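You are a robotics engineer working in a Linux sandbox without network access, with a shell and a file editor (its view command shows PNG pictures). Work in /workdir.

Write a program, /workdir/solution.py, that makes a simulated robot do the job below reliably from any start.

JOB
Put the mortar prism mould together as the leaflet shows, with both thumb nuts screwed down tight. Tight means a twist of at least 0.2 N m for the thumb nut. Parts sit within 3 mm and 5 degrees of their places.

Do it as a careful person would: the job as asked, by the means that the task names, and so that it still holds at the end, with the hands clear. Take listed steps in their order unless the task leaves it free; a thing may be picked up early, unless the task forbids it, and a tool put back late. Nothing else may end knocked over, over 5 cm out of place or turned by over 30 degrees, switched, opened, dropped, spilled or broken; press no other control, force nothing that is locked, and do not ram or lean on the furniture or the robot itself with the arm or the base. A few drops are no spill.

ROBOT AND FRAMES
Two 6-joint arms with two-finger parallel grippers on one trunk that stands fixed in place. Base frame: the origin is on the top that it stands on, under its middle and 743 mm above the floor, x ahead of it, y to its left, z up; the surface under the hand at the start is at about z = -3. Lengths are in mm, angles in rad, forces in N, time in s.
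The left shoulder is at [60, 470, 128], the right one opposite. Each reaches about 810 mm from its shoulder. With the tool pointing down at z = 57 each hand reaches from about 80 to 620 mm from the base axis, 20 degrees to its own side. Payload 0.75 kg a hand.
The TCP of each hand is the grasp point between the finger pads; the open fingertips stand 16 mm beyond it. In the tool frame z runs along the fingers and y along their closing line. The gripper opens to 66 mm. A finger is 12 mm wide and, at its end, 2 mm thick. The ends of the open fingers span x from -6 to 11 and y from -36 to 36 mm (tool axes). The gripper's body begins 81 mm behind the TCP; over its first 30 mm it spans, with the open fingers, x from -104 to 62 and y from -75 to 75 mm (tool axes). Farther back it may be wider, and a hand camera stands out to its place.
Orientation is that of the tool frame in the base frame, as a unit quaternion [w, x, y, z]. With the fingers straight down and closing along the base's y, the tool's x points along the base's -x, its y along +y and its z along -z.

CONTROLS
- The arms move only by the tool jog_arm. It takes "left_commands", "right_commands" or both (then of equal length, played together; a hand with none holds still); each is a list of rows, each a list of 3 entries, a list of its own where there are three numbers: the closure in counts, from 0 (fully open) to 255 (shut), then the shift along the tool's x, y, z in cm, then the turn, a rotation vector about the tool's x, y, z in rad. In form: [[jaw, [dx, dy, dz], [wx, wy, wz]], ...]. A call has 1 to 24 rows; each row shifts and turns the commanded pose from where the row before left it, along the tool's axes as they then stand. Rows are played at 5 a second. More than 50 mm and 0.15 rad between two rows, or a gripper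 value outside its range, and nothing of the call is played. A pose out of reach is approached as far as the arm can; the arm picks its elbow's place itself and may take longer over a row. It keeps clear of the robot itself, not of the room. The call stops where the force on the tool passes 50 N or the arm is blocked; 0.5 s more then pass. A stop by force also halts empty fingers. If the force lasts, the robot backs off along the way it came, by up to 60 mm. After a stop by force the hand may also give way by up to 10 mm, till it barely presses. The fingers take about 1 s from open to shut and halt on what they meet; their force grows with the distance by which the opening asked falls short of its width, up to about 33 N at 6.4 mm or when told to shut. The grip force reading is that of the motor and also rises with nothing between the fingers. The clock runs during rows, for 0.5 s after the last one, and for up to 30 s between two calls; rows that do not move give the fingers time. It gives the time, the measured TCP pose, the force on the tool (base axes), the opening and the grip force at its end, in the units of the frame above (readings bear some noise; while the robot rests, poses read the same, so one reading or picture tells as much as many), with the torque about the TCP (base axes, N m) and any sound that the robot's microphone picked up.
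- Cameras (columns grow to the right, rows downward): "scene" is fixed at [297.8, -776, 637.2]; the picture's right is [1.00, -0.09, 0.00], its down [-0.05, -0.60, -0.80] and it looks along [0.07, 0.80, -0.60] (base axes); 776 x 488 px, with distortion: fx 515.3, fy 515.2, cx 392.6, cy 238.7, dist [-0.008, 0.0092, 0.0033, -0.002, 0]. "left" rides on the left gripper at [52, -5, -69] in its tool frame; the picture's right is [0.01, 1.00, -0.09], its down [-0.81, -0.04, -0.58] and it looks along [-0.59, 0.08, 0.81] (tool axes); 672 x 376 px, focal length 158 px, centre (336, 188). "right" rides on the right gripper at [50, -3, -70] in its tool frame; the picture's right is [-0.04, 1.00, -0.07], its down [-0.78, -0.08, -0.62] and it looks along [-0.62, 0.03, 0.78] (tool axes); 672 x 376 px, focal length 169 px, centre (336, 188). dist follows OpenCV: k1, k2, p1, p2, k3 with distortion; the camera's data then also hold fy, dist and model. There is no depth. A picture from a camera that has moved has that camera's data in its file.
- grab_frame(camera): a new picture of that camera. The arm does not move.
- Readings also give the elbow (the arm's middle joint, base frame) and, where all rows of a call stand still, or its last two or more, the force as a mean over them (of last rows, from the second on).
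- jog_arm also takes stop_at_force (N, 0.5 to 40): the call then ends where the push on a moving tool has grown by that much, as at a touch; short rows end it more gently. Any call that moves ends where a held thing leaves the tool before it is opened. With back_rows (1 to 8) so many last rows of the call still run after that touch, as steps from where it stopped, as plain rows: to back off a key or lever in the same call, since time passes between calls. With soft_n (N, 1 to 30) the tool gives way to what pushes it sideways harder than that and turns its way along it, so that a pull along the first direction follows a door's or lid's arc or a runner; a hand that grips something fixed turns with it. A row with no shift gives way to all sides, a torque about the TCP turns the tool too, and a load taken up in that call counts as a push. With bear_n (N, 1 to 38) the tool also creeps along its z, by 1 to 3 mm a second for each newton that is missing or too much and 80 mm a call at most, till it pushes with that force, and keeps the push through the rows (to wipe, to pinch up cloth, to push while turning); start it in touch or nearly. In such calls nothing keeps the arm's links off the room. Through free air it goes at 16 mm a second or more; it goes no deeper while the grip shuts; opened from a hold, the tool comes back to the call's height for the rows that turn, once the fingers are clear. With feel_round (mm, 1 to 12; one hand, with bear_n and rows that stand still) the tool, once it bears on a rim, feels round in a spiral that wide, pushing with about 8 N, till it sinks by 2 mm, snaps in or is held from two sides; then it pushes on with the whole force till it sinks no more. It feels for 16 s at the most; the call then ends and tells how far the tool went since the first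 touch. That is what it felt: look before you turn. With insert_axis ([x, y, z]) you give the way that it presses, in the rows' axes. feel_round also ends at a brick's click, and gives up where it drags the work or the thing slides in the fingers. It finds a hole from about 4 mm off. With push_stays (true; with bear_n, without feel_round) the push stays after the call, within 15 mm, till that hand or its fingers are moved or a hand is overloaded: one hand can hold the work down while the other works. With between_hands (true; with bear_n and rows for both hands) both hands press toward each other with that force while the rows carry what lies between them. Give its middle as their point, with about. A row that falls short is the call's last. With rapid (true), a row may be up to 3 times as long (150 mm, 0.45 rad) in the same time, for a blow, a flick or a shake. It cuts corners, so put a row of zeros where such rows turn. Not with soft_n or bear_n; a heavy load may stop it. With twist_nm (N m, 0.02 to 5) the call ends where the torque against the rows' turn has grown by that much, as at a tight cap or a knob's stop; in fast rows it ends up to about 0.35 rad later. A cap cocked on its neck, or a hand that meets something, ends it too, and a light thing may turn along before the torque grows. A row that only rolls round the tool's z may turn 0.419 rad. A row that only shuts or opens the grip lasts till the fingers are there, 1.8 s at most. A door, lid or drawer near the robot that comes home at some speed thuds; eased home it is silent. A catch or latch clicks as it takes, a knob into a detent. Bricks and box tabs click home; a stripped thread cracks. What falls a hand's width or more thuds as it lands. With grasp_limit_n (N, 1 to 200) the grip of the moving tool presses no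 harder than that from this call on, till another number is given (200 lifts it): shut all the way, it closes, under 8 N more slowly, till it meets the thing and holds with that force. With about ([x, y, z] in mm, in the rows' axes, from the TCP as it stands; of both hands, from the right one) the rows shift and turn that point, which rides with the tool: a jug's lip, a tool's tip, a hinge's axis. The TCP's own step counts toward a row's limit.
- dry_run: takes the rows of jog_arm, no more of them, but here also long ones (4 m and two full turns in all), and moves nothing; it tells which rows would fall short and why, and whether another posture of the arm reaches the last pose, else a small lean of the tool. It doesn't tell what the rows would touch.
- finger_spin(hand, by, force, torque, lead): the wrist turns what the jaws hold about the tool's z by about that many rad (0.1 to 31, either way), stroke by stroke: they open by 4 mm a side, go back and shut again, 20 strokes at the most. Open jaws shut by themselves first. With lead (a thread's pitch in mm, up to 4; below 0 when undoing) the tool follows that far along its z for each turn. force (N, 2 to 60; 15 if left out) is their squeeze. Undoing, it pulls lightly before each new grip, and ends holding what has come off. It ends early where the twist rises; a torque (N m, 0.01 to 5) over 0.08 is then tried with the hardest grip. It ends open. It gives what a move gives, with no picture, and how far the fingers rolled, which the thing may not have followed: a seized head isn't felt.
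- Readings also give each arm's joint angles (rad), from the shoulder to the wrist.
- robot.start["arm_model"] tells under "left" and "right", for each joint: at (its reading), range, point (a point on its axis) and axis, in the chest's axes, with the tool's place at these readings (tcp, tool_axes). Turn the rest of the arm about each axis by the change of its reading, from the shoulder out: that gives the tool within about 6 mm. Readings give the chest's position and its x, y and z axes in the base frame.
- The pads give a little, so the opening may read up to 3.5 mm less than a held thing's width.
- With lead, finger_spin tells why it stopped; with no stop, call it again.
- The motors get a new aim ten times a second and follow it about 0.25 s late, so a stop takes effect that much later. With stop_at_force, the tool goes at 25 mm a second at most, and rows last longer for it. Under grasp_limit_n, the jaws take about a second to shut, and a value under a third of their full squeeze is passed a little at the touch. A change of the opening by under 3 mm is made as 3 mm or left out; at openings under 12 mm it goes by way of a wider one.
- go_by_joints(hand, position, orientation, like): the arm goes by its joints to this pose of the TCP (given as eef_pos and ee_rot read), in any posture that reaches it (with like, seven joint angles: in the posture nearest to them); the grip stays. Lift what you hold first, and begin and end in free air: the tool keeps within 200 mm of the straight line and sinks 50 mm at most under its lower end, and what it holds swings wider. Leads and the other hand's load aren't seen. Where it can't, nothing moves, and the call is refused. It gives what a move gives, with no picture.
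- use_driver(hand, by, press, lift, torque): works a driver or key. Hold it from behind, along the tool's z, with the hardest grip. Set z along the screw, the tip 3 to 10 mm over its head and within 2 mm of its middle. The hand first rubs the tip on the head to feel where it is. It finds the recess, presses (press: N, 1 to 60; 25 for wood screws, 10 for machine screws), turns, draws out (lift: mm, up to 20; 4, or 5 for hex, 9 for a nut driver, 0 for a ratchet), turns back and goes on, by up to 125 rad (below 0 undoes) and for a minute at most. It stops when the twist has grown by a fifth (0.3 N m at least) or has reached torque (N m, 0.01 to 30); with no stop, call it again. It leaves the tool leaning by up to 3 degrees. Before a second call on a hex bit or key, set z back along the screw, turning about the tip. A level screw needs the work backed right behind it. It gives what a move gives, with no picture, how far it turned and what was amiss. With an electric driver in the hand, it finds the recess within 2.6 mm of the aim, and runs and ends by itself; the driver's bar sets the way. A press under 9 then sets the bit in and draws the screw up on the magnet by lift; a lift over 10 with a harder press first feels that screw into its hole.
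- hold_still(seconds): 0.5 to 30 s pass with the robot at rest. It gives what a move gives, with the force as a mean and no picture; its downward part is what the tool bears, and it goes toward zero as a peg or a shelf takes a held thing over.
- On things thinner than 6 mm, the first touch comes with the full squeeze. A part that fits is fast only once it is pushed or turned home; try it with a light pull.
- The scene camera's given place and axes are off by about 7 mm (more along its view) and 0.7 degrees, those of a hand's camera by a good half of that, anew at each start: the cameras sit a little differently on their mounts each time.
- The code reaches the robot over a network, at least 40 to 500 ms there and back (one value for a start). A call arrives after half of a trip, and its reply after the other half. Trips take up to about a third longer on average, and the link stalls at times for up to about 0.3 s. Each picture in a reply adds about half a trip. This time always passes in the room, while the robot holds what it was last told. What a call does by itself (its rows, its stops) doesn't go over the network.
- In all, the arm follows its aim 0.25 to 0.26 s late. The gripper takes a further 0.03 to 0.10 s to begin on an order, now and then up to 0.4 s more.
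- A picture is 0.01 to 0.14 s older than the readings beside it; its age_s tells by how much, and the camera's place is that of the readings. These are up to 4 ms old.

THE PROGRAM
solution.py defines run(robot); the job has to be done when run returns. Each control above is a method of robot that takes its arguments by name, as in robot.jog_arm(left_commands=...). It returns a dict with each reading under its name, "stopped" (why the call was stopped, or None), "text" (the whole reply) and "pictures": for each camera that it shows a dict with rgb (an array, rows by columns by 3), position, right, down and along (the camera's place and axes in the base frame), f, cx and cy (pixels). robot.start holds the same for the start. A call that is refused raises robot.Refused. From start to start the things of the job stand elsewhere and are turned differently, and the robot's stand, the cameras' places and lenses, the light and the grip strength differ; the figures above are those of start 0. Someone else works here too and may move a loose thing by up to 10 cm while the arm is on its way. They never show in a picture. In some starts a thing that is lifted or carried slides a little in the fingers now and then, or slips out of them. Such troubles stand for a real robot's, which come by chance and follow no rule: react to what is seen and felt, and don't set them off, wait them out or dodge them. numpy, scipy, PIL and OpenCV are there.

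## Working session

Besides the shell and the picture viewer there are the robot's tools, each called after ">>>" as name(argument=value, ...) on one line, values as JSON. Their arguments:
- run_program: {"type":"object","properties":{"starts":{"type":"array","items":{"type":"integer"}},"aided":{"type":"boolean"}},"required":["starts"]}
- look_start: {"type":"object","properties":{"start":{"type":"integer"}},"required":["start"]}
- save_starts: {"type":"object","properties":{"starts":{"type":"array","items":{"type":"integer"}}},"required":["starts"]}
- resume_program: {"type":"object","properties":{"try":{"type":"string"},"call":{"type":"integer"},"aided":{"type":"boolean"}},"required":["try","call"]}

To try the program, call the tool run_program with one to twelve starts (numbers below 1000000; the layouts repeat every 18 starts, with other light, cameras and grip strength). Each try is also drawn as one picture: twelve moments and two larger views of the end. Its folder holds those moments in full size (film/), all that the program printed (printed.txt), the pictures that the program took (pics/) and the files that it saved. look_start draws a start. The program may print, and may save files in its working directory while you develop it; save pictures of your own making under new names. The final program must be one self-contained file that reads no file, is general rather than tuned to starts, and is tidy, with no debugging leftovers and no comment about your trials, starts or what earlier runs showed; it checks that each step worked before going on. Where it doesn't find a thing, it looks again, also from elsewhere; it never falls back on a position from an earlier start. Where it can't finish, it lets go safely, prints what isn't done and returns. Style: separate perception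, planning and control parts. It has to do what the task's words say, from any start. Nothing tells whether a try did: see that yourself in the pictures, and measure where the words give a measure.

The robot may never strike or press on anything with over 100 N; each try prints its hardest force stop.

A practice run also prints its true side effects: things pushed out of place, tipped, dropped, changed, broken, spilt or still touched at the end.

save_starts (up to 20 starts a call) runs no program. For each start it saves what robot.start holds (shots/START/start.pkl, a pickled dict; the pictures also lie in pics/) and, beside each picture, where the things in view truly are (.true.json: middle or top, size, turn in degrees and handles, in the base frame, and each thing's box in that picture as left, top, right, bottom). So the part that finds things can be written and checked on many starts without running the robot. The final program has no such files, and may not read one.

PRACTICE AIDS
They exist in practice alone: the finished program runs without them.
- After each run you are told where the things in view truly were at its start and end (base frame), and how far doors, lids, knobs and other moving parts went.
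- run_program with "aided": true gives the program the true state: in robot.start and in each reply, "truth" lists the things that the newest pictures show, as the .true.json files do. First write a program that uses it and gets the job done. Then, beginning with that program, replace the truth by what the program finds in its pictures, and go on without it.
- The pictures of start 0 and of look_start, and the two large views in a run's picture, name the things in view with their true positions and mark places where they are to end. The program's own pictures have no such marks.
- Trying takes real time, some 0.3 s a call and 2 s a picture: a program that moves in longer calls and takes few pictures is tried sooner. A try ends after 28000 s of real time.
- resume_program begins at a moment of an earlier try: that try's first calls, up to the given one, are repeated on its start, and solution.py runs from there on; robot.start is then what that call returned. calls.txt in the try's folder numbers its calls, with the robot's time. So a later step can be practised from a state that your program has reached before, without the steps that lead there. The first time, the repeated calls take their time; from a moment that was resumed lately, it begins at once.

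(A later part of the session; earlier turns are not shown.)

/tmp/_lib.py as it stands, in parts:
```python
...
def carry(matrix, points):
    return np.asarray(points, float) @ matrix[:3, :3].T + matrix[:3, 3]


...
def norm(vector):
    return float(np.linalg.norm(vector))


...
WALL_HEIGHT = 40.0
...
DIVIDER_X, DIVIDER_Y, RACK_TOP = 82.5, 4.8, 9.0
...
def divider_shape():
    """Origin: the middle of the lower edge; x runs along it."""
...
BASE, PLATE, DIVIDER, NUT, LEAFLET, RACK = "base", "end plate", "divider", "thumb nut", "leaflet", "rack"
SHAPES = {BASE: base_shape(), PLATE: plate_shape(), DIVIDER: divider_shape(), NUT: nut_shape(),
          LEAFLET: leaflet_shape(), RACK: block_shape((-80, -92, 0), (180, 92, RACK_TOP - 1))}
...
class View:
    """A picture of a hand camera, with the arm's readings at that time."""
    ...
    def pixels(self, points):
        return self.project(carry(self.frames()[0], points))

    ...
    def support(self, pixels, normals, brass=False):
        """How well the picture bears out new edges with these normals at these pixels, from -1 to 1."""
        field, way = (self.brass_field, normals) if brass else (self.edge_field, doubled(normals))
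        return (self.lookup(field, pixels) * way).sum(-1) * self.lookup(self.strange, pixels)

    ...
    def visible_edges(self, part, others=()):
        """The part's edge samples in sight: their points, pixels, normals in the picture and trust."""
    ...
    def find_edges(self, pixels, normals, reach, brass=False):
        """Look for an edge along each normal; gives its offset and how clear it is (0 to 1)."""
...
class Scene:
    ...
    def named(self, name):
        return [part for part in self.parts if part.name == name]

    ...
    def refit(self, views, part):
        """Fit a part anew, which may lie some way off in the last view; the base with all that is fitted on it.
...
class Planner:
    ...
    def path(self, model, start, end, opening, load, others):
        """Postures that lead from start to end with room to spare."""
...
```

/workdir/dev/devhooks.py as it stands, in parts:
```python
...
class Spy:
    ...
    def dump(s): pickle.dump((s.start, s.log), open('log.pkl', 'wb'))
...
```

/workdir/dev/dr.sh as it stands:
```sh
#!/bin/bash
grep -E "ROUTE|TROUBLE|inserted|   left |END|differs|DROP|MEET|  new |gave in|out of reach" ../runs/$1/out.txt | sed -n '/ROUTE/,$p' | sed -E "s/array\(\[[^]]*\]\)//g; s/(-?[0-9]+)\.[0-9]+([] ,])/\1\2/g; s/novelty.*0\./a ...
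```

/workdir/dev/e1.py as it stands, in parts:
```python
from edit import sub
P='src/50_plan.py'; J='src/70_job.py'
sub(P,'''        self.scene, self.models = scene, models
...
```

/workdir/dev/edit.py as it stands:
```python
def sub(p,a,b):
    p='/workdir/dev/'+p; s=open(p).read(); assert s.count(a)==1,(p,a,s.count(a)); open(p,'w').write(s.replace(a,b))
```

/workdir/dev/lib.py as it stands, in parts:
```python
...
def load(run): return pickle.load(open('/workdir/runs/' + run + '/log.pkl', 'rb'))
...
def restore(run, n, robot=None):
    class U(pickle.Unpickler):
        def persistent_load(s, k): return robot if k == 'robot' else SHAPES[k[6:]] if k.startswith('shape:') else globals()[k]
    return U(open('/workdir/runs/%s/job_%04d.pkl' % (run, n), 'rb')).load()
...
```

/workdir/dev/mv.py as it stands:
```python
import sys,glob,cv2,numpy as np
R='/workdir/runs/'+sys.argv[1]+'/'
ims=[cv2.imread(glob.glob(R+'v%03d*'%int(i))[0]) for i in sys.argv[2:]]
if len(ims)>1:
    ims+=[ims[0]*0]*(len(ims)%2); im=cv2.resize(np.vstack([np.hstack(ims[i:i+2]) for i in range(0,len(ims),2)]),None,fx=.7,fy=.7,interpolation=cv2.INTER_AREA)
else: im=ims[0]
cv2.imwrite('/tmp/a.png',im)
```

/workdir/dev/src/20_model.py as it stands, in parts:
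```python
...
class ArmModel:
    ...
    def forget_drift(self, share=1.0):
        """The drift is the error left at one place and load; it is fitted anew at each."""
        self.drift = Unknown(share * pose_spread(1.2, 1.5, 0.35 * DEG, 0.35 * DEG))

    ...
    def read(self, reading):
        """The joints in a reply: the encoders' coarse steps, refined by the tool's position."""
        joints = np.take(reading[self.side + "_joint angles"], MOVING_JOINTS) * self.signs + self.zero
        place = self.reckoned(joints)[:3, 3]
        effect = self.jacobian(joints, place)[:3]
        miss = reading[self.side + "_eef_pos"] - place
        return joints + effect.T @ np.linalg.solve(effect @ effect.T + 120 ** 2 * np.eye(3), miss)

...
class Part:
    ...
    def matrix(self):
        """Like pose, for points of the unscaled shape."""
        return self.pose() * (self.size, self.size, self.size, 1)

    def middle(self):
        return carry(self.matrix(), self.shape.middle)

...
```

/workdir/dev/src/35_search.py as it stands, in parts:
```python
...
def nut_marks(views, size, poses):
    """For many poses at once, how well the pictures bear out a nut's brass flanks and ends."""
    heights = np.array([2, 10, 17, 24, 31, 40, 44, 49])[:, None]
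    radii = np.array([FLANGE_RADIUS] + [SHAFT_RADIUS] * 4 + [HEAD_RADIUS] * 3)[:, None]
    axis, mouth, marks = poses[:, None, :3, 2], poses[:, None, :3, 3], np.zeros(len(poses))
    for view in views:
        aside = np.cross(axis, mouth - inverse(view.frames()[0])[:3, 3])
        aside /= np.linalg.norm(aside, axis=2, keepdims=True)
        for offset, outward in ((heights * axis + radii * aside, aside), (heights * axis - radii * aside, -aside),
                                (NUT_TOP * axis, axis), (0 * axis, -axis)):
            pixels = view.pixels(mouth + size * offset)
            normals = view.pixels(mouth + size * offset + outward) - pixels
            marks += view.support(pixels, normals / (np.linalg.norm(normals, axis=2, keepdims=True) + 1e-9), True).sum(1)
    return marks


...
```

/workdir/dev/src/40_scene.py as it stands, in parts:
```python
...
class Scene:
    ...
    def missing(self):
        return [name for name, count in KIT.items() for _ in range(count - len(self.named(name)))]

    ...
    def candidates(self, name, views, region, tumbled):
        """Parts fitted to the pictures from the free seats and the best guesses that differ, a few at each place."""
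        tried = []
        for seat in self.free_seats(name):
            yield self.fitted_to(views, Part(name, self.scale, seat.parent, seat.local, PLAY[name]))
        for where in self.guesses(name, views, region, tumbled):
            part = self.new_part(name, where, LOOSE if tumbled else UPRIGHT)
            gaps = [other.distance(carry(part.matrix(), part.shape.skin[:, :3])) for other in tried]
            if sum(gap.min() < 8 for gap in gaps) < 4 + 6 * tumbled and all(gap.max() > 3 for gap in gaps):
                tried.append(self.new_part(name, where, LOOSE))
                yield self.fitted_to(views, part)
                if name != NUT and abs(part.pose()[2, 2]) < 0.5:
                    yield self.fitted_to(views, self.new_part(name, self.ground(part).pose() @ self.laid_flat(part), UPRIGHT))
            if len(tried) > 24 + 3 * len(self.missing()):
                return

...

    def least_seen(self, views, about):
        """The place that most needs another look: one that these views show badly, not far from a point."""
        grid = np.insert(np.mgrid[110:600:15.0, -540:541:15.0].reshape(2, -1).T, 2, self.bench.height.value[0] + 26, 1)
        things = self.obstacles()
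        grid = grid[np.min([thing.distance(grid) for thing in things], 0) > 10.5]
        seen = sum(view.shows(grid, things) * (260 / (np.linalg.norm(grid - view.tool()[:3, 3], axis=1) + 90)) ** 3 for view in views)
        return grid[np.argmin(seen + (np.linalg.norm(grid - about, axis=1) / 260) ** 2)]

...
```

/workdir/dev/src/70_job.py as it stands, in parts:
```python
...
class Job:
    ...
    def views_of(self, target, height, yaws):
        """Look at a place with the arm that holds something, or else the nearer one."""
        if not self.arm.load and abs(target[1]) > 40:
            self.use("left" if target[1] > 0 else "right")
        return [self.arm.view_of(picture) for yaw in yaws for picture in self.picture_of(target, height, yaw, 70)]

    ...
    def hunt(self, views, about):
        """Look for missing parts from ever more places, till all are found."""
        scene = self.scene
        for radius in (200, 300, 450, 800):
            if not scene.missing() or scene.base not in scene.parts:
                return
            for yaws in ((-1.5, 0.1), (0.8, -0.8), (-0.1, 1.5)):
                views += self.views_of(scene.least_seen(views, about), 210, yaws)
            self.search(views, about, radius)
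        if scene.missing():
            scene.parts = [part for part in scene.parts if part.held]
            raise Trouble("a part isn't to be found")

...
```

```bash
cd /workdir/dev; cat > /tmp/ed.py <<'E'
from edit import sub
sub('src/35_search.py','''        for offset, outward in ((heights * axis + radii * aside, aside), (heights * axis - radii * aside, -aside),
''','''        mark = 0
        for offset, outward in ((heights * axis + radii * aside, aside), (heights * axis - radii * aside, -aside),
''')
sub('src/35_search.py','''            marks += view.support(pixels, normals / (np.linalg.norm(normals, axis=2, keepdims=True) + 1e-9), True).sum(1)
''','''            mark += view.support(pixels, normals / (np.linalg.norm(normals, axis=2, keepdims=True) + 1e-9), True).sum(1)
        marks += mark.clip(0) ** 2           # one clear view counts for more than many vague ones
''')
sub('src/40_scene.py','''            if len(tried) > 24 + 3 * len(self.missing()):''','''            if len(tried) > (50 if name == NUT else 24) + 3 * len(self.missing()):''')
sub('src/40_scene.py','''    def least_seen(self, views, about):
        """The place that most needs another look: one that these views show badly, not far from a point."""
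''','''    def least_seen(self, views, about, tried):
        """The untried place that most needs a look: one that these views show badly, not far from a point."""
''')
sub('src/40_scene.py','''        return grid[np.argmin(seen + (np.linalg.norm(grid - about, axis=1) / 260) ** 2)]''','''        seen += sum(9 * (np.linalg.norm(grid - place, axis=1) < 70) for place in tried)
        return grid[np.argmin(seen + (np.linalg.norm(grid - about, axis=1) / 260) ** 2)]''')
sub('src/70_job.py','''        scene = self.scene
        for radius in (200, 300, 450, 800):''','''        scene, places = self.scene, []
        for radius in (200, 300, 450, 800):''')
sub('src/70_job.py','''                views += self.views_of(scene.least_seen(views, about), 210, yaws)''','''                places.append(scene.least_seen(views, about, places))
                views += self.views_of(places[-1], 210, yaws)''')
E
PYTHONPATH=. python3 /tmp/ed.py; ./dr.sh 026_start47 | cut -c1-260 | head -40
```

```text
ROUTE end plate 45 [ 351 -280 8] [right 0 10 ];
TROUBLE 66 the right arm was stopped in row 6 right hand: the held thing left the tool; the commanded pose is ; T 158 end plate [358 -280 12] -59 0; new end plate [ 347 -271 8] lean 0 a93;
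ROUTE end plate 81 [ 347 -271 8] [right 0 10 ];DROP end plate topple 103 [349 -46 42 ]; gave in [ 0. -8. -1. 1. 2. 0.];
TROUBLE 108 the right arm doesnt follow its aim; T 272 end plate [328 -13 12] 140 0; new end plate [333 -20 8] lean 1 a83;
ROUTE end plate 122 [ 205 -243 8] [right 0 10 ]; inserted 0.9; left 0 [159 -125 26] -92 0;
ROUTE end plate 168 [333 -20 8] [left 1 10 ];DROP end plate swing 195 [188 36 99]; gave in [ 0. -6. -4. 0. 2. 0.];
TROUBLE 200 the left arm doesnt follow its aim; T 182 end plate [188 53 26] 94 0; new end plate [186 42 22] lean 1 a89;
ROUTE end plate 211 [186 42 22] [left 1 10 ]; inserted 1.1; left 0 [167 70 26] 89 0;
ROUTE divider 254 [188 294 18] [left 0 10 ];DROP divider topple 275 [358 38 53]; gave in [ 0. -9. -0. -2. 1. 0.];
TROUBLE 280 the left arm doesnt follow its aim; T 221 divider [345 6 -2] -22 90; new divider [341 4 3] lean 116 a84;
ROUTE divider 296 [189 162 17] [left 0 10 ]; not inserted 25.8; not inserted 26.0; not inserted 27.1;
TROUBLE 390 the divider doesnt go into its place; T 224 divider [139 -21 86] -92 8; inserted 2.4; left 0 [401 368 12] -56 0;
ROUTE divider 429 [401 365 8] [left 0 10 ];
TROUBLE 435 the divider isnt where it was;
ROUTE divider 449 [401 367 8] [left 0 10 ]; not inserted 24.8; not inserted 27.5; not inserted 15.7;
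TROUBLE 566 the divider doesnt go into its place; T 229 divider [137 -21 93] -94 15; inserted -1.4; left 0 [448 304 12] -81 0;
ROUTE divider 606 [190 249 18] [left 0 10 ]; inserted 0.3; left 0 [139 -26 26] -92 0;
ROUTE divider 661 [190 205 18] [left 0 20 ];DROP divider swing 681 [191 208 102]; gave in [ 1. -4. 0. -1. 0. 0.];
TROUBLE 686 the left arm doesnt follow its aim; T 210 divider [191 179 16] 4 90; new divider [191 157 -5] lean 90 a67;
ROUTE divider 697 [191 157 -5] [left edgewise ];
TROUBLE 706 the fingers dont get down to the divider; T 30 divider [191 179 16] 4 90;
ROUTE divider 721 [193 157 -4] [left edgewise ];
TROUBLE 732 the fingers dont get down to the divider; T 38 divider [193 176 16] 3 90; new divider [190 157 -5] lean 90 a64; new divider [196 157 -5] lean 90 a64; new divider [192 179 7] lean 68 a63;
ROUTE divider 774 [342 6 -4] [left edgewise ];MEET 798 [-1 0 1 -0 0 -0] 0 20 [-28 0. 28]; inserted 3.0; left 0 [286 -326 12] 29 0;
ROUTE divider 840 [ 282 -326 8] [right 0 10 ]; not inserted 25.0; inserted 2.8; left 0 [184 -42 46] 88 16;
ROUTE divider 909 [449 302 8] [left 0 20 ];DROP divider swing 932 [445 303 101]; gave in [ 0. -7. -0. 0. 1. 0.];
TROUBLE 937 the left arm doesnt follow its aim; T 26 divider [184 -42 46] 88 16; T 306 divider [470 307 -2] -86 90; new divider [470 304 -5 ] lean 90 a69; new divider [191 180 10] lean 133 a60;
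ROUTE divider 973 [469 305 -4] [left edgewise ];MEET 998 [-0 0 1 -1 0 -0] 0 20 [28 0. 28]; inserted -2.8; left 0 ;
ROUTE divider 1042 [ 230 -259 8] [right 0 10 ]; not inserted 27.8; not inserted 26.4; not inserted 25.4;
TROUBLE 1140 the divider doesnt go into its place; T 29 divider [196 -41 46] 77 16; T 80 divider [233 -36 85] 88 174; new divider [194 -42 42] lean 19 a79; new divider [190 131 34] lean 130 a83; inserted -2.4; left 0 ;
ROUTE divider 1181 [194 -42 42] [right 0 0 ]; inserted -2.5; left 0 ;
ROUTE divider 1241 [300 -41 8] [right 0 10 ]; not inserted 26.3; not inserted 26.5; not inserted 26.9;
TROUBLE 1356 the divider doesnt go into its place; T 48 divider [194 175 16] 3 90; T 79 divider [235 -34 83] 87 176; inserted -0.4; left 0 ;
ROUTE divider 1395 [ 306 -392 8] [right 0 10 ]; inserted -0.3; left 0 [234 -31 26] 88 180;
ROUTE divider 1449 [190 131 34] [left 0 20 ];
TROUBLE 1453 the divider isnt where it was; T 47 divider [194 175 16] 3 90; new divider [192 155 6] lean 131 a73; new divider [203 157 -5] lean 90 a52;
ROUTE divider 1481 [202 157 -4] [left edgewise ];
TROUBLE 1489 the fingers dont get down to the divider; T 26 divider [197 173 16] 2 90;END False [divider] 1497 2329 real 1990;
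```

```bash
cd /workdir/dev; awk '/ROUTE divider 296/,/TROUBLE 390/' ../runs/026_start47/out.txt | grep -vE "swung|nudge|ins h" | cut -c1-150; cat tr.py; python3 tr.py 026_start47 divider 318 392 | cut -c1-200 | head -40
```

```text
ROUTE divider 296 [189.73 162.5   17.53] [('left', (0, 10), array([135., -26.,   4.]))]
  [044] pick 0.66 [3.9 1.1 -0.3 | -0.00 -0.02 0.10] [0.6 -0.1 -2.4 | 0.00 0.10 0.00]
  [045] pick 0.57 [5.2 1.2 -0.3 | -0.01 -0.03 -0.14] [0.8 -0.1 -2.8 | -0.05 0.00 -0.00]
   closed 9.1 9.123756396770222 [0.6 -0.4 3.3 | 0.07 -0.10 0.06]
  [046] end -2.5
  [047] load 0.59 [-0.0 0.9 -0.0 | 0.12 -0.00 -0.03] 9.1
SAVED 316 t=561 real 445
DELIVER divider 316 [('left', (0, 10), array([135., -26.,   4.]))]
  [048] load 0.46 [-0.0 0.1 -0.0 | 0.02 -0.00 -0.10] 9.1
  [049] bearings 0.65 [1.0 1.1 0.0 | -0.01 0.00 0.08] [-0.7 -0.6 0.5 | 0.09 0.23 0.05]
  [050] load 0.47 [-0.0 -0.0 -0.0 | 0.01 -0.00 0.00] 9.1
  [051] bearings 0.64 [0.4 0.4 0.0 | -0.00 -0.00 0.04] [-0.3 -0.2 0.5 | 0.09 0.20 0.03]
  [052] end 0.0
  [053] end 7.75
   not inserted 25.8
  [054] load 0.43 [-0.0 -0.1 0.0 | -0.00 -0.00 0.20] 9.1
  [055] bearings 0.70 [0.0 -0.2 0.0 | -0.00 -0.00 0.10] [0.1 -0.0 0.4 | 0.01 0.05 0.01]
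  [056] end 0.0
  [057] end 8.0
   not inserted 26.0
  [058] load 0.47 [-0.0 0.0 0.0 | 0.02 -0.00 0.13] 9.1
  [059] bearings 0.72 [0.1 -0.0 0.0 | -0.00 -0.00 0.02] [0.0 -0.0 0.3 | 0.02 0.06 0.00]
  [060] end -0.0
  [061] end 6.0
   not inserted 27.1
TROUBLE 390 the divider doesn't go into its place
exec(open('/workdir/dev/lib.py').read())
st,log=load(sys.argv[1]); name=sys.argv[2]; a,b=int(sys.argv[3]),int(sys.argv[4])
M={s:ArmModel(st,s) for s in ('left','right')}; B=None
for i in range(0,min(b,len(log))):
    n,k,r=log[i]
    B=next((t for t in r.get('truth',[]) if 'base' in t['name']),B)
    if i<a: continue
    if n=='grab_frame': print(i+1,'look'); continue
    side='left' if 'left_commands' in k else 'right'
    T=[t for t in r.get('truth',[]) if name in t['name']]; p=np.array(r[side+'_eef_pos'])
    t=min(T,key=lambda t:norm(p-t['centre'])) if T else None
    F=inverse(shift(*B['centre'][:2])@turn(z=B['yaw']*DEG)) if len(sys.argv)>5 else np.eye(4)
    print(i+1,len(k[side+'_commands']),carry(F,p),'Fz',r[side+'_ft_force'][2],'q',(M[side].read(r)[[1,2,4]]*1e3).round().astype(int),r[side+'_gripper_width'],*((carry(F,t['centre']).round().astype(int),t['yaw'],t['tilt']) if t else ''))
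319 1 [138.2 -27.1  97.9] Fz -1.7 q [ 910  733 1688] 9.1 [137 -24  94] -92.0 0
320 1 [139.  -25.1  94.8] Fz -1.9 q [ 911  743 1686] 9.1 [138 -22  91] -92.0 1
321 look
322 1 [138.7 -18.2  81.8] Fz -1.2 q [ 913  787 1670] 9.1 [138 -15  78] -92.0 2
323 1 [139.6 -23.   76.1] Fz -2.4 q [ 913  803 1625] 9.1 [138 -20  72] -92.0 1
324 look
325 1 [139.7 -23.8  75.6] Fz -4.9 q [ 913  803 1621] 9.1 [139 -21  72] -92.0 1
326 1 [141.3 -24.9  74.8] Fz -1.1 q [ 913  805 1612] 9.1 [140 -22  71] -92.0 1
327 1 [141.4 -24.7  74.4] Fz -1.9 q [ 913  806 1611] 9.1 [140 -21  71] -92.0 1
328 1 [140.2 -24.5  73.2] Fz -0.8 q [ 915  808 1611] 9.1 [139 -21  70] -92.0 0
329 1 [140.4 -23.6  69. ] Fz -2.2 q [ 920  813 1607] 9.1 [139 -20  65] -92.0 1
330 1 [140.6 -24.2  66.4] Fz -0.7 q [ 925  813 1602] 9.1 [139 -21  63] -92.0 1
331 1 [140.7 -25.   65.1] Fz 3.0 q [ 925  816 1594] 9.1 [139 -22  61] -92.0 2
332 look
333 1 [140.7 -25.1  62.7] Fz 3.1 q [ 927  820 1588] 9.1 [139 -22  59] -92.0 4
334 1 [140.2 -21.3  57.1] Fz 0.1 q [ 931  834 1588] 9.1 [139 -19  54] -92.0 8
335 look
336 1 [140.2 -22.1  57.1] Fz -0.9 q [ 931  834 1585] 9.1 [139 -20  54] -92.0 8
337 1 [140.1 -22.3  57.8] Fz -6.5 q [ 931  832 1586] 9.1 [139 -20  54] -92.0 8
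338 1 [140.5 -23.1  58.6] Fz -8.3 q [ 931  829 1585] 9.1 [139 -21  55] -92.0 8
339 1 [141.1 -24.3  62.8] Fz -10.0 q [ 931  814 1598] 9.1 [140 -22  59] -92.0 8
340 1 [140.3 -22.4  70.3] Fz -9.4 q [ 919  811 1616] 9.1 [139 -20  67] -92.0 8
341 1 [140.4 -23.1  76.7] Fz -9.0 q [ 919  790 1639] 9.1 [139 -21  73] -92.0 8
342 1 [140.4 -21.2  83.1] Fz -8.8 q [ 911  785 1656] 9.1 [139 -19  80] -92.0 8
343 1 [140.3 -22.3  87.5] Fz -8.8 q [ 907  774 1663] 9.1 [139 -20  84] -92.0 8
344 7 [135.1 -24.   94.8] Fz -4.2 q [ 791  944 1476] 9.1 [134 -22  91] -93.0 0
345 1 [141.5 -20.7  88. ] Fz -2.8 q [ 789  970 1455] 9.1 [140 -19  84] -92.0 1
346 1 [141.5 -21.4  86.7] Fz -3.7 q [ 790  973 1447] 9.1 [140 -19  83] -92.0 1
347 1 [141.3 -26.4  77.2] Fz -5.7 q [ 822  949 1447] 9.1 [140 -24  73] -92.0 1
348 look
349 1 [140.4 -27.9  76.9] Fz -1.9 q [ 825  946 1443] 9.1 [139 -26  73] -92.0 0
350 1 [140.2 -25.7  76.4] Fz -2.2 q [ 825  947 1452] 9.1 [139 -24  72] -92.0 1
351 1 [140.2 -25.2  74.1] Fz 0.0 q [ 826  954 1445] 9.1 [139 -23  70] -92.0 1
352 1 [140.8 -25.   71.3] Fz 0.5 q [ 825  964 1433] 9.1 [139 -23  67] -92.0 1
353 1 [140.6 -24.1  67.8] Fz -4.8 q [ 832  965 1435] 9.1 [139 -22  64] -92.0 1
354 1 [140.5 -24.3  65.8] Fz -2.0 q [ 836  965 1433] 9.1 [139 -22  62] -92.0 2
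355 1 [141.  -25.5  63.1] Fz 1.2 q [ 841  965 1424] 9.1 [139 -24  59] -92.0 3
356 look
357 1 [141.2 -26.8  62. ] Fz 4.9 q [ 842  966 1415] 9.1 [140 -25  58] -92.0 4
358 1 [140.9 -26.2  57.3] Fz 4.7 q [ 846  975 1405] 9.1 [140 -25  53] -92.0 8
```

```bash
cd /workdir/dev; python3 mv.py 026_start47 44 45 46 50
```

```text
(no output)
```

View /tmp/a.png

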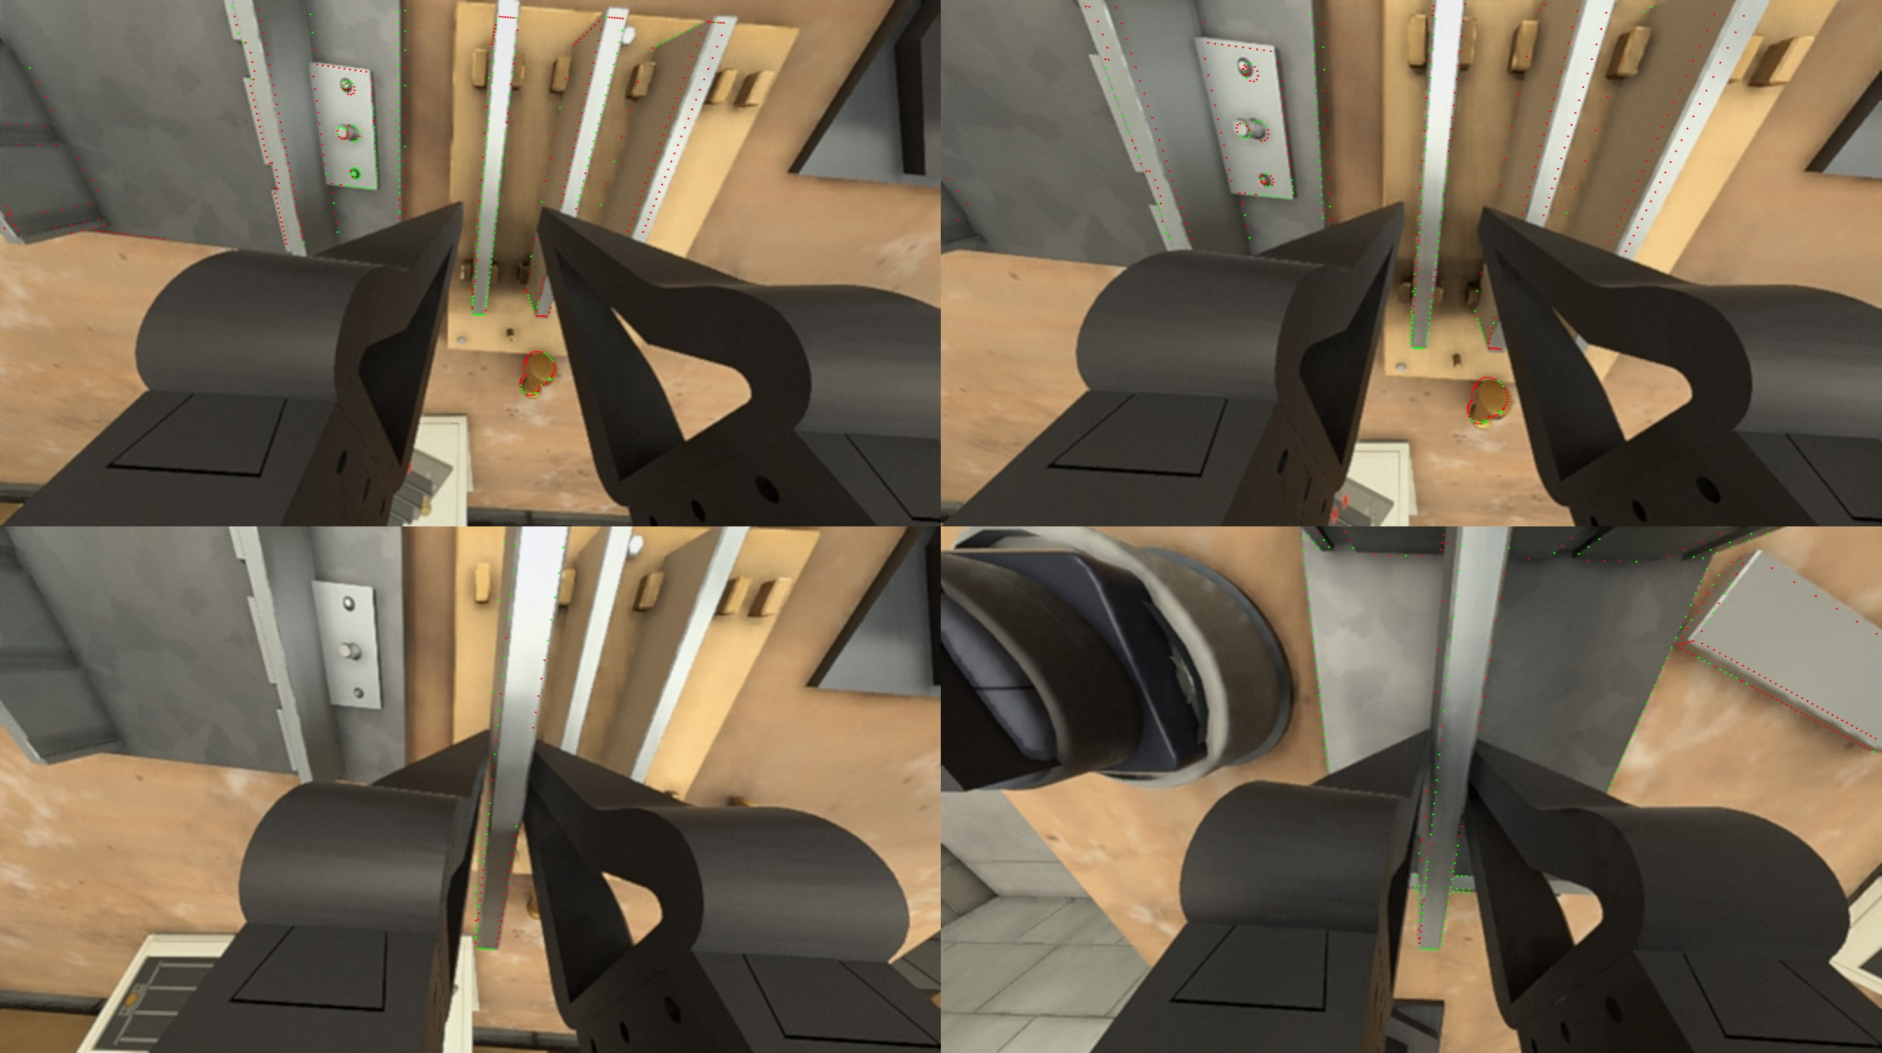

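```bash
cd /workdir/dev; grep -E "ROUTE divider|\] pick|inserted" ../runs/026_start47/out.txt | sed -n '/ROUTE divider 296/,$p' | sed -E 's/array\(\[[^]]*\]\)//g' | cut -c1-100 | head -70
```

```text
ROUTE divider 296 [189.73 162.5   17.53] [('left', (0, 10), )]
  [044] pick 0.66 [3.9 1.1 -0.3 | -0.00 -0.02 0.10] [0.6 -0.1 -2.4 | 0.00 0.10 0.00]
  [045] pick 0.57 [5.2 1.2 -0.3 | -0.01 -0.03 -0.14] [0.8 -0.1 -2.8 | -0.05 0.00 -0.00]
   not inserted 25.8
   not inserted 26.0
   not inserted 27.1
   inserted 2.4
ROUTE divider 429 [401.14 365.78   8.37] [('left', (0, 10), )]
  [068] pick 0.58 [-0.6 1.7 0.2 | -0.04 -0.00 -0.50] [-0.4 -0.0 1.6 | -0.06 0.10 -0.02]
  [069] pick 0.42 [-0.6 1.6 0.2 | -0.06 -0.01 -0.43] [-0.4 -0.1 1.7 | -0.13 0.11 -0.03]
ROUTE divider 449 [401.23 367.03   8.37] [('left', (0, 10), )]
  [074] pick 0.64 [2.4 -3.5 -0.4 | -0.00 0.01 -0.28] [0.8 -0.0 -3.6 | -0.04 0.03 -0.01]
  [075] pick 0.52 [2.6 -3.8 -0.3 | -0.05 -0.02 -0.18] [0.7 -0.0 -2.7 | -0.12 0.11 -0.03]
   not inserted 24.8
   not inserted 27.5
   not inserted 15.7
   inserted -1.4
ROUTE divider 606 [190.3  249.43  18.26] [('left', (0, 10), )]
  [100] pick 0.70 [-1.3 1.4 0.1 | -0.02 -0.03 0.11] [-0.2 -0.1 1.0 | -0.04 0.07 -0.01]
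  [101] pick 0.55 [-1.2 1.8 0.1 | -0.07 -0.02 -0.20] [-0.2 -0.2 1.1 | -0.25 -0.00 -0.04]
   inserted 0.3
ROUTE divider 661 [190.82 205.86  18.02] [('left', (0, 20), )]
  [110] pick 0.67 [-0.9 1.3 0.1 | -0.01 -0.02 -0.03] [-0.4 -0.1 1.1 | -0.02 0.05 -0.01]
  [111] pick 0.58 [-1.2 1.4 0.2 | -0.02 -0.01 -0.47] [-0.4 -0.2 1.4 | -0.04 0.13 -0.04]
ROUTE divider 697 [191.89 157.77  -5.21] [('left', 'edgewise', )]
  [117] pick 0.63 [-1.5 -0.0 0.1 | -0.05 0.36 -0.55] [0.2 0.0 0.1 | -0.00 0.04 -0.01]
  [118] pick 0.56 [1.3 -0.2 -0.2 | 0.05 -0.95 -0.15] [-0.2 -0.0 -0.3 | 0.02 -0.06 -0.02]
ROUTE divider 721 [193.57 157.77  -4.63] [('left', 'edgewise', )]
  [123] pick 0.63 [-5.7 -14.3 -0.2 | 0.04 0.41 1.82] [-0.3 1.3 -0.7 | -0.14 -0.08 -0.03]
  [124] pick 0.64 [-10.3 -12.8 1.9 | 1.46 0.56 1.67] [-1.8 1.0 3.9 | -0.95 -0.08 -0.28]
ROUTE divider 774 [342.9    6.35  -4.77] [('left', 'edgewise', )]
  [137] pick 0.71 [-1.4 -0.4 -0.2 | 0.32 0.19 -0.32] [-0.2 0.1 -0.3 | 0.00 -0.03 -0.01]
  [138] pick 0.69 [-1.3 -0.2 -0.3 | 0.32 -0.12 -0.27] [-0.3 0.0 -0.4 | -0.10 -0.03 0.02]
  [141] pick 0.66 [-0.3 -2.7 -1.8 | -0.46 -2.76 -3.94] [0.1 0.4 0.1 | -0.03 0.03 -0.01]
  [142] pick 0.75 [-0.6 -2.2 -2.0 | -0.31 -2.89 -4.17] [0.1 0.4 0.2 | 0.02 0.14 0.05]
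   inserted 3.0
ROUTE divider 840 [ 282.73 -326.75    8.37] [('right', (0, 10), )]
  [146] pick 0.76 [0.2 -0.0 -0.2 | 0.00 -0.01 0.12] [0.3 0.0 -2.0 | -0.01 0.04 0.00]
  [147] pick 0.78 [0.4 -0.0 -0.2 | 0.01 -0.01 0.08] [0.3 0.0 -2.0 | 0.05 0.04 0.01]
   not inserted 25.0
   inserted 2.8
ROUTE divider 909 [449.27 302.77   8.37] [('left', (0, 20), )]
  [162] pick 0.61 [-0.8 -0.5 0.2 | -0.02 -0.01 -0.58] [-0.4 0.1 1.9 | 0.02 0.07 -0.00]
  [163] pick 0.52 [-0.9 -0.1 0.2 | 0.00 -0.01 -0.59] [-0.4 0.2 2.0 | 0.06 0.17 0.00]
ROUTE divider 973 [469.79 305.23  -4.68] [('left', 'edgewise', )]
  [177] pick 0.78 [0.0 0.6 -0.1 | 0.13 0.21 0.36] [-0.1 -0.0 -0.1 | -0.01 -0.01 0.01]
  [178] pick 0.58 [-0.3 1.3 -0.2 | -0.60 -0.37 0.36] [-0.2 0.0 -0.2 | 0.09 0.00 -0.04]
  [181] pick 0.69 [-0.1 -3.3 -1.7 | -2.76 -2.21 -3.41] [0.3 0.3 0.1 | -0.02 0.04 -0.02]
  [182] pick 0.72 [-2.0 -1.3 -2.3 | -7.54 -4.01 -4.41] [-0.1 0.5 -0.1 | 0.02 0.25 -0.04]
   inserted -2.8
ROUTE divider 1042 [ 230.46 -259.96    8.37] [('right', (0, 10), )]
  [187] pick 0.75 [1.0 2.2 -0.4 | -0.00 0.00 -0.37] [0.7 -0.0 -3.7 | 0.01 0.01 -0.00]
  [188] pick 0.80 [1.4 3.6 -0.6 | 0.05 -0.02 -0.12] [0.9 -0.1 -4.9 | -0.13 0.05 -0.05]
   not inserted 27.8
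   not inserted 26.4
   not inserted 25.4
   inserted -2.4
ROUTE divider 1181 [194.45 -42.11  42.38] [('right', (0, 0), )]
  [211] pick 0.71 [-1.1 -0.4 -0.1 | 0.44 -1.21 0.46] [-0.0 0.0 -0.3 | 0.03 0.05 0.01]
  [212] pick 0.73 [-1.3 0.3 -0.4 | 2.57 -2.10 -0.02] [-0.0 -0.1 -0.9 | 0.09 0.13 -0.00]
   inserted -2.5
ROUTE divider 1241 [300.22 -41.06   8.37] [('right', (0, 10), )]
  [222] pick 0.66 [1.1 1.2 -0.3 | -0.03 0.01 0.51] [0.5 0.1 -3.0 | 0.01 -0.08 0.01]
  [223] pick 0.80 [1.6 4.6 -0.6 | 0.03 -0.01 0.26] [1.2 0.0 -5.4 | -0.14 0.01 -0.07]
   not inserted 26.3
   not inserted 26.5
   not inserted 26.9
   inserted -0.4
ROUTE divider 1395 [ 306.62 -392.34    8.37] [('right', (0, 10), )]
  [247] pick 0.72 [-2.5 0.6 0.1 | -0.01 -0.04 0.32] [-0.4 0.0 1.0 | -0.01 0.10 0.00]
```

```bash
cd /workdir/dev; cat src/20_model.py | sed -n 1,140p; cat > e6.py <<'E'
exec(open('lib.py').read())
import re
def picks(run):
    f='/tmp/pk_%s.pkl'%run
    if not os.path.exists(f):
        st,log=load(run); out=[]
        for m in re.finditer(r"ROUTE divider (\d+) \[([^]]*)\] \[\('(\w+)', \(0",open('../runs/%s/out.txt'%run).read()):
            n=int(m[1]); P=[(log[i][2]['pictures'][m[3]],log[i-1][2][m[3]+'_gripper_width']) for i in range(n,min(n+30,len(log))) if log[i][0]=='grab_frame' and log[i][1]['camera']==m[3]][:2]
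            out.append((n,np.array(m[2].split(),float),m[3],P))
        pickle.dump(out,open(f,'wb'))
    return pickle.load(open(f,'rb'))
def case(run,n,mid,side,P):
    job=restore(run,n); m=job.arms[side].model; m.forget_drift()
    return job.scene,min(job.scene.named(DIVIDER),key=lambda p:norm(p.middle()-mid)),[View(m,*p) for p in P]
RUNS=[os.path.basename(os.path.dirname(f)) for f in sorted(glob.glob('../runs/02[346]*/log.pkl'))]
if __name__=='__main__':
  S=SHAPES[DIVIDER].samples; top=S[:,2]==WALL_HEIGHT; S[top&(S[:,4]!=0),6]=8
  for run in RUNS:
    out=''
    for c in picks(run):
        sc,part,views=case(run,*c); v=views[0]; sc.refit([v],part)
        pts,px,nn,tr=v.visible_edges(part,sc.parts); o,cl=v.find_edges(px,nn,2.5)
        T=pts[:,2]==WALL_HEIGHT
        ends=[int((T&(pts[:,0]==s*DIVIDER_X)).sum()) for s in (-1,1)]
        w=0
        for s in (-1,1):
            k=T&(pts[:,1]==s*DIVIDER_Y); d=v.pixels(carry(part.matrix(),pts[k]+(0,s,0)))-px[k]
            w+=np.median(o[k]/(d*nn[k]).sum(1))
        row=v.pixels(carry(part.matrix(),[(DIVIDER_X,0,40),(-DIVIDER_X,0,40)]))[:,1].min()
        out+=' %.2f/r%d/z%.0f'%(9.6+w,row,v.drift.value[2])
    print(run,'s%.3f'%sc.size,out,flush=True)
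E
timeout 570 python3 e6.py
```

```text
class Unknown:
    """Numbers that are fitted to the pictures, with what is expected of them beforehand."""

    def __init__(self, spread, expected=0.0):
        self.spread = np.array(spread, float, ndmin=1)
        self.expected = np.zeros(len(self.spread)) + expected
        self.value = self.expected.copy()


def pose_spread(across, height, tilt, yaw):
    return np.array([across, across, height, tilt, tilt, yaw])


MOVING_JOINTS = [0, 1, 3, 4, 5, 6]
PAD_MIDDLE = (3.0, 0.0, 10.0)


def joint_distance(start, end):
    """About how far the arm's parts go between two postures."""
    return norm((end - start) * (550, 450, 350, 250, 250, 290))


class ArmModel:
    """One arm's kinematics, with the errors that lie between its readings and the truth.

    The joints are waist, shoulder, elbow, forearm roll, wrist pitch and wrist roll. Both arms
    count them the same way round, from the arm stretched straight up.
    """

    def __init__(self, start, side):
        data = start["arm_model"][side]
        points = np.array(data["point"]) + start["chest position"]
        self.side = side
        self.shoulder, elbow, wrist = points[[1, 3, 5]]
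        tool = pose(Rotation.from_matrix(np.transpose(data["tool_axes"])).as_matrix(), start[side + "_eef_pos"])
        self.lengths = (norm(elbow - self.shoulder), norm(wrist - elbow), norm(tool[:3, 3] - wrist))
        mirror = np.sign(data["axis"][0][2])
        ahead, _, above = carry(turn(z=-mirror * data["at"][0]), elbow - self.shoulder)
        self.signs = np.array([mirror, 1, 1, mirror, 1, mirror])
        self.zero = (math.atan2(ahead, above) - data["at"][1]) * np.array([0, 1, -1, 0, 0, 0])
        self.limits = np.take(data["range"], MOVING_JOINTS, 0) + self.zero[:, None]
        self.given_mount = inverse(tool) @ camera_pose(start["pictures"][side])
        self.mount_error = Unknown([4, 4, 9, 0.4 * DEG, 0.4 * DEG, 0.4 * DEG])
        self.joint_error = Unknown(np.array([1.0, 0.8, 0.8, 3, 2, 3]) * DEG)
        self.sag = Unknown([0.003, 0.003, 0.003])
        self.stand_error = Unknown([1.5, 1.5, 1.5, 0.2 * DEG, 0.2 * DEG, 0.01 * DEG])
        self.drift = None
        self.forget_drift()

    def forget_drift(self, share=1.0):
        """The drift is the error left at one place and load; it is fitted anew at each."""
        self.drift = Unknown(share * pose_spread(1.2, 1.5, 0.35 * DEG, 0.35 * DEG))

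    def unknowns(self):
        return [self.mount_error, self.joint_error, self.sag, self.stand_error]

    def mount(self):
        return self.given_mount @ twist(self.mount_error.value)

    def chain(self, joints):
        """The tool's pose as the robot reckons it, and each joint's axis and place."""
        rotation, place, axes, places = np.eye(3), self.shoulder, [], []
        upper, fore, hand = self.lengths
        for angle, axis, length in zip(joints, (2, 1, 1, 2, 1, 2), (0, upper, fore, 0, hand, 0)):
            cos, sin = math.cos(angle), math.sin(angle)
            axes.append(rotation[:, axis])
            places.append(place)
            rotation = rotation @ (((cos, -sin, 0), (sin, cos, 0), (0, 0, 1)) if axis == 2
                                   else ((cos, 0, sin), (0, 1, 0), (-sin, 0, cos)))
            place = place + length * rotation[:, 2]
        return pose(rotation, place), np.array(axes), np.array(places)

    def reckoned(self, joints):
        return self.chain(joints)[0]

    def jacobian(self, joints, point):
        _, axes, places = self.chain(joints)
        return np.vstack([np.cross(axes, point - places).T, axes.T])

    def solve(self, tool):
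        """The joints for a reckoned pose; beyond reach, those of the stretched arm."""
        upper, fore, hand = self.lengths
        x, y, z = tool[:3, 3] - hand * tool[:3, 2] - self.shoulder
        elbow = math.acos(max(-1, min(1, (x * x + y * y + z * z - upper ** 2 - fore ** 2) / (2 * upper * fore))))
        shoulder = math.atan2(math.hypot(x, y), z) - math.atan2(fore * math.sin(elbow), upper + fore * math.cos(elbow))
        waist = math.atan2(y, x)
        rest = (turn(z=waist) @ turn(y=shoulder + elbow)).T @ tool
        return np.array([waist, shoulder, elbow, math.atan2(rest[1, 2], rest[0, 2]),
                         math.atan2(math.hypot(rest[0, 2], rest[1, 2]), rest[2, 2]),
                         math.atan2(rest[2, 1], -rest[2, 0])])

    def read(self, reading):
        """The joints in a reply: the encoders' coarse steps, refined by the tool's position."""
        joints = np.take(reading[self.side + "_joint angles"], MOVING_JOINTS) * self.signs + self.zero
        place = self.reckoned(joints)[:3, 3]
        effect = self.jacobian(joints, place)[:3]
        miss = reading[self.side + "_eef_pos"] - place
        return joints + effect.T @ np.linalg.solve(effect @ effect.T + 120 ** 2 * np.eye(3), miss)

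    def bend(self, joints):
        """How far the true joints lie from their readings."""
        _, axes, places = self.chain(joints)
        levers = np.cross(places[5] - places[[1, 2, 4]], -UP) / self.lengths[0]
        bend = self.joint_error.value.copy()
        bend[[1, 2, 4]] += self.sag.value * (levers * axes[[1, 2, 4]]).sum(1)
        return bend

    def tool(self, joints, drift=None):
        """Where the tool truly is at these readings."""
        return (twist(self.stand_error.value) @ self.reckoned(joints + self.bend(joints))
                @ twist((drift or self.drift).value))

    def joints_for(self, tool):
        """The readings at which the tool truly has this pose."""
        true = self.solve(inverse(twist(self.stand_error.value)) @ tool @ inverse(twist(self.drift.value)))
        return true - self.bend(true - self.joint_error.value)

    def leeway(self, joints):
        """How far a posture is from the joints' stops, a stretched elbow and a straight wrist."""
        return min((joints - self.limits[:, 0]).min(), (self.limits[:, 1] - joints).min(),
                   joints[2] - 0.25, joints[4] - 0.3)


class Part:
    """A thing of the kit. Its pose counts from its parent: the bench, the base, or a hand that holds it."""

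    def __init__(self, name, scale, parent, local, spread, shape=None):
        self.name, self.scale, self.shape = name, scale, shape or SHAPES[name]
        self.parent = self.pivot = self.anchor = self.error = None
        self.seat = None                     # which seat of the mould it has, if any
        self.tight = False                   # of a nut
        self.place(parent, local, spread)

    def place(self, parent, local, spread):
        """The spread counts along the parent's axes, and about the part's middle or the pads that hold it."""
        self.parent, self.error = parent, Unknown(spread)
        self.pivot = shift(*(PAD_MIDDLE if self.held else carry(local, self.size * self.shape.middle)))
        self.anchor = inverse(self.pivot) @ local

    @property
023_start30 s1.037  9.50/r6/z-3 9.19/r20/z1 8.97/r-75/z-1 9.09/r-47/z-1 8.97/r22/z1 8.98/r-73/z-1 8.80/r24/z1 9.05/r-13/z-2 9.20/r9/z-5
023_start31 s1.036  9.09/r37/z1 8.74/r61/z1 9.29/r3/z2 9.34/r10/z-3 8.90/r29/z1 9.07/r2/z1
023_start42 s0.952  9.12/r37/z0 9.01/r61/z0 8.97/r61/z0 9.34/r91/z1 8.97/r91/z-0
023_start43 s0.950  9.14/r31/z0 9.03/r30/z0 9.12/r26/z1 8.91/r26/z1
023_start46 s1.010  8.98/r59/z1 9.15/r59/z0 9.11/r55/z1 8.84/r97/z0
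024_start36 s0.950  8.92/r65/z1 9.00/r66/z1 8.92/r62/z1 8.80/r82/z1Traceback (most recent call last):
  File "/workdir/dev/e6.py", line 20, in <module>
    for c in picks(run):
             ~~~~~^^^^^
  File "/workdir/dev/e6.py", line 8, in picks
    n=int(m[1]); P=[(log[i][2]['pictures'][m[3]],log[i-1][2][m[3]+'_gripper_width']) for i in range(n,min(n+30,len(log))) if log[i][0]=='grab_frame' and log[i][1]['camera']==m[3]][:2]
                                                 ~~~~~~~~~~~^^^^^^^^^^^^^^^^^^^^^^^
KeyError: 'right_gripper_width'
```

```bash
cd /workdir/dev; sed -i "s/log\[i-1\]\[2\]\[m\[3\]+'_gripper_width'\]/log[i-1][2].get(m[3]+'_gripper_width',30)/" e6.py; cat > e7.py <<'E'
exec(open('e6.py').read().split("if __name__")[0])
C=[(run,c) for run in RUNS for c in picks(run)]
for DIVIDER_Y in (4.8,4.55,4.4):
    SHAPES[DIVIDER]=divider_shape(); R=[]
    for run,c in C:
        sc,part,views=case(run,*c); m1=sc.refit(views[:1],part); m2=sc.refit(views,part); v=views[0]
        row=v.pixels(carry(part.matrix(),[(DIVIDER_X,0,40),(-DIVIDER_X,0,40)]))[:,1].min()
        R.append((row,m1,m2,v.drift.value[2]))
    R=np.array(R); R=R[R[:,1]>.45]
    for k in (R[:,0]>12,R[:,0]<=12): print(DIVIDER_Y,k.sum(),R[k].mean(0).round(2).tolist(),R[k].std(0).round(2).tolist(),R[k].min(0).round(2).tolist())
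E
timeout 570 python3 e7.py
```

```text
4.8 73 [39.62, 0.72, 0.65, 0.04] [20.23, 0.07, 0.08, 1.79] [12.63, 0.55, 0.42, -7.62]
4.8 17 [-6.57, 0.68, 0.62, -1.47] [26.0, 0.07, 0.09, 2.12] [-76.88, 0.54, 0.51, -5.1]
4.55 69 [40.42, 0.81, 0.7, 0.38] [20.44, 0.05, 0.07, 1.01] [13.23, 0.62, 0.53, -4.51]
4.55 21 [-7.26, 0.76, 0.65, -0.52] [24.33, 0.07, 0.1, 1.3] [-73.43, 0.62, 0.48, -2.35]
4.4 67 [40.92, 0.82, 0.74, 0.57] [20.47, 0.04, 0.06, 0.63] [13.21, 0.7, 0.61, -2.51]
4.4 23 [-8.91, 0.78, 0.69, 0.2] [24.29, 0.07, 0.08, 0.82] [-77.14, 0.63, 0.54, -1.41]
```

```bash
cd /workdir/dev; sed -i "s/(4.8,4.55,4.4)/(4.3,4.2,4.1)/" e7.py; timeout 570 python3 e7.py; cat > /tmp/z.py <<'E'
exec(open('e6.py').read().split("if __name")[0])
ims=[]
for run in ('026_start47','024_start38','023_start31'):
    st,log=load(run); n,mid,side,P=picks(run)[0]
    p=[log[i][2]['pictures'][side] for i in range(n,n+40) if log[i][0]=='grab_frame' and log[i][1]['camera']==side][2]
    ims.append(cv2.resize(p['rgb'][0:80,320:420,::-1],None,fx=6,fy=6,interpolation=cv2.INTER_NEAREST)); print(p['rgb'][10,330:420,1].tolist())
cv2.imwrite('/tmp/a.png',np.hstack(ims))
E
python3 /tmp/z.py
```

```text
4.3 67 [40.89, 0.81, 0.71, 0.68] [20.55, 0.05, 0.05, 0.57] [12.1, 0.68, 0.58, -1.67]
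4.3 23 [-11.05, 0.77, 0.67, 0.76] [25.43, 0.07, 0.09, 0.68] [-81.48, 0.63, 0.51, -0.49]
4.2 66 [41.28, 0.78, 0.68, 0.82] [20.37, 0.05, 0.06, 0.5] [13.18, 0.67, 0.56, -0.44]
4.2 24 [-12.78, 0.75, 0.66, 1.36] [26.39, 0.07, 0.09, 0.68] [-86.77, 0.63, 0.5, 0.25]
4.1 66 [41.27, 0.74, 0.66, 0.9] [20.37, 0.05, 0.07, 0.49] [13.19, 0.63, 0.52, -0.29]
4.1 24 [-15.78, 0.73, 0.66, 2.12] [27.57, 0.07, 0.09, 0.83] [-93.5, 0.61, 0.5, 0.66]
[109, 108, 108, 108, 108, 108, 109, 109, 108, 108, 106, 104, 105, 106, 106, 106, 107, 106, 108, 108, 110, 110, 109, 107, 108, 107, 110, 113, 120, 130, 138, 137, 135, 133, 137, 146, 150, 178, 233, 250, 251, 250, 250, 249, 250, 250, 250, 249, 251, 251, 251, 250, 248, 249, 249, 250, 252, 251, 251, 252, 251, 249, 251, 252, 230, 166, 132, 142, 141, 139, 139, 141, 142, 145, 147, 149, 150, 150, 149, 150, 152, 154, 154, 153, 154, 153, 148, 147, 144, 144]
[167, 166, 166, 165, 165, 164, 163, 164, 164, 166, 170, 159, 133, 137, 186, 247, 252, 252, 251, 250, 251, 252, 251, 250, 251, 252, 251, 250, 250, 250, 251, 251, 252, 253, 252, 252, 252, 252, 251, 251, 251, 252, 251, 252, 247, 182, 177, 172, 140, 128, 124, 119, 116, 116, 114, 84, 92, 140, 142, 137, 137, 137, 137, 148, 149, 149, 149, 148, 147, 147, 145, 145, 144, 144, 142, 142, 143, 143, 144, 142, 142, 142, 142, 142, 142, 143, 144, 144, 142, 142]
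[182, 181, 161, 147, 163, 194, 204, 204, 203, 203, 204, 207, 207, 206, 204, 206, 205, 205, 206, 206, 206, 207, 207, 206, 205, 206, 207, 206, 208, 198, 167, 145, 152, 177, 182, 182, 182, 180, 182, 184, 186, 186, 184, 184, 184, 185, 185, 185, 188, 177, 144, 118, 113, 116, 119, 123, 127, 132, 136, 135, 135, 134, 135, 135, 135, 139, 140, 138, 139, 139, 137, 138, 138, 140, 140, 143, 144, 144, 142, 141, 142, 141, 141, 141, 140, 138, 135, 132, 128, 128]
```

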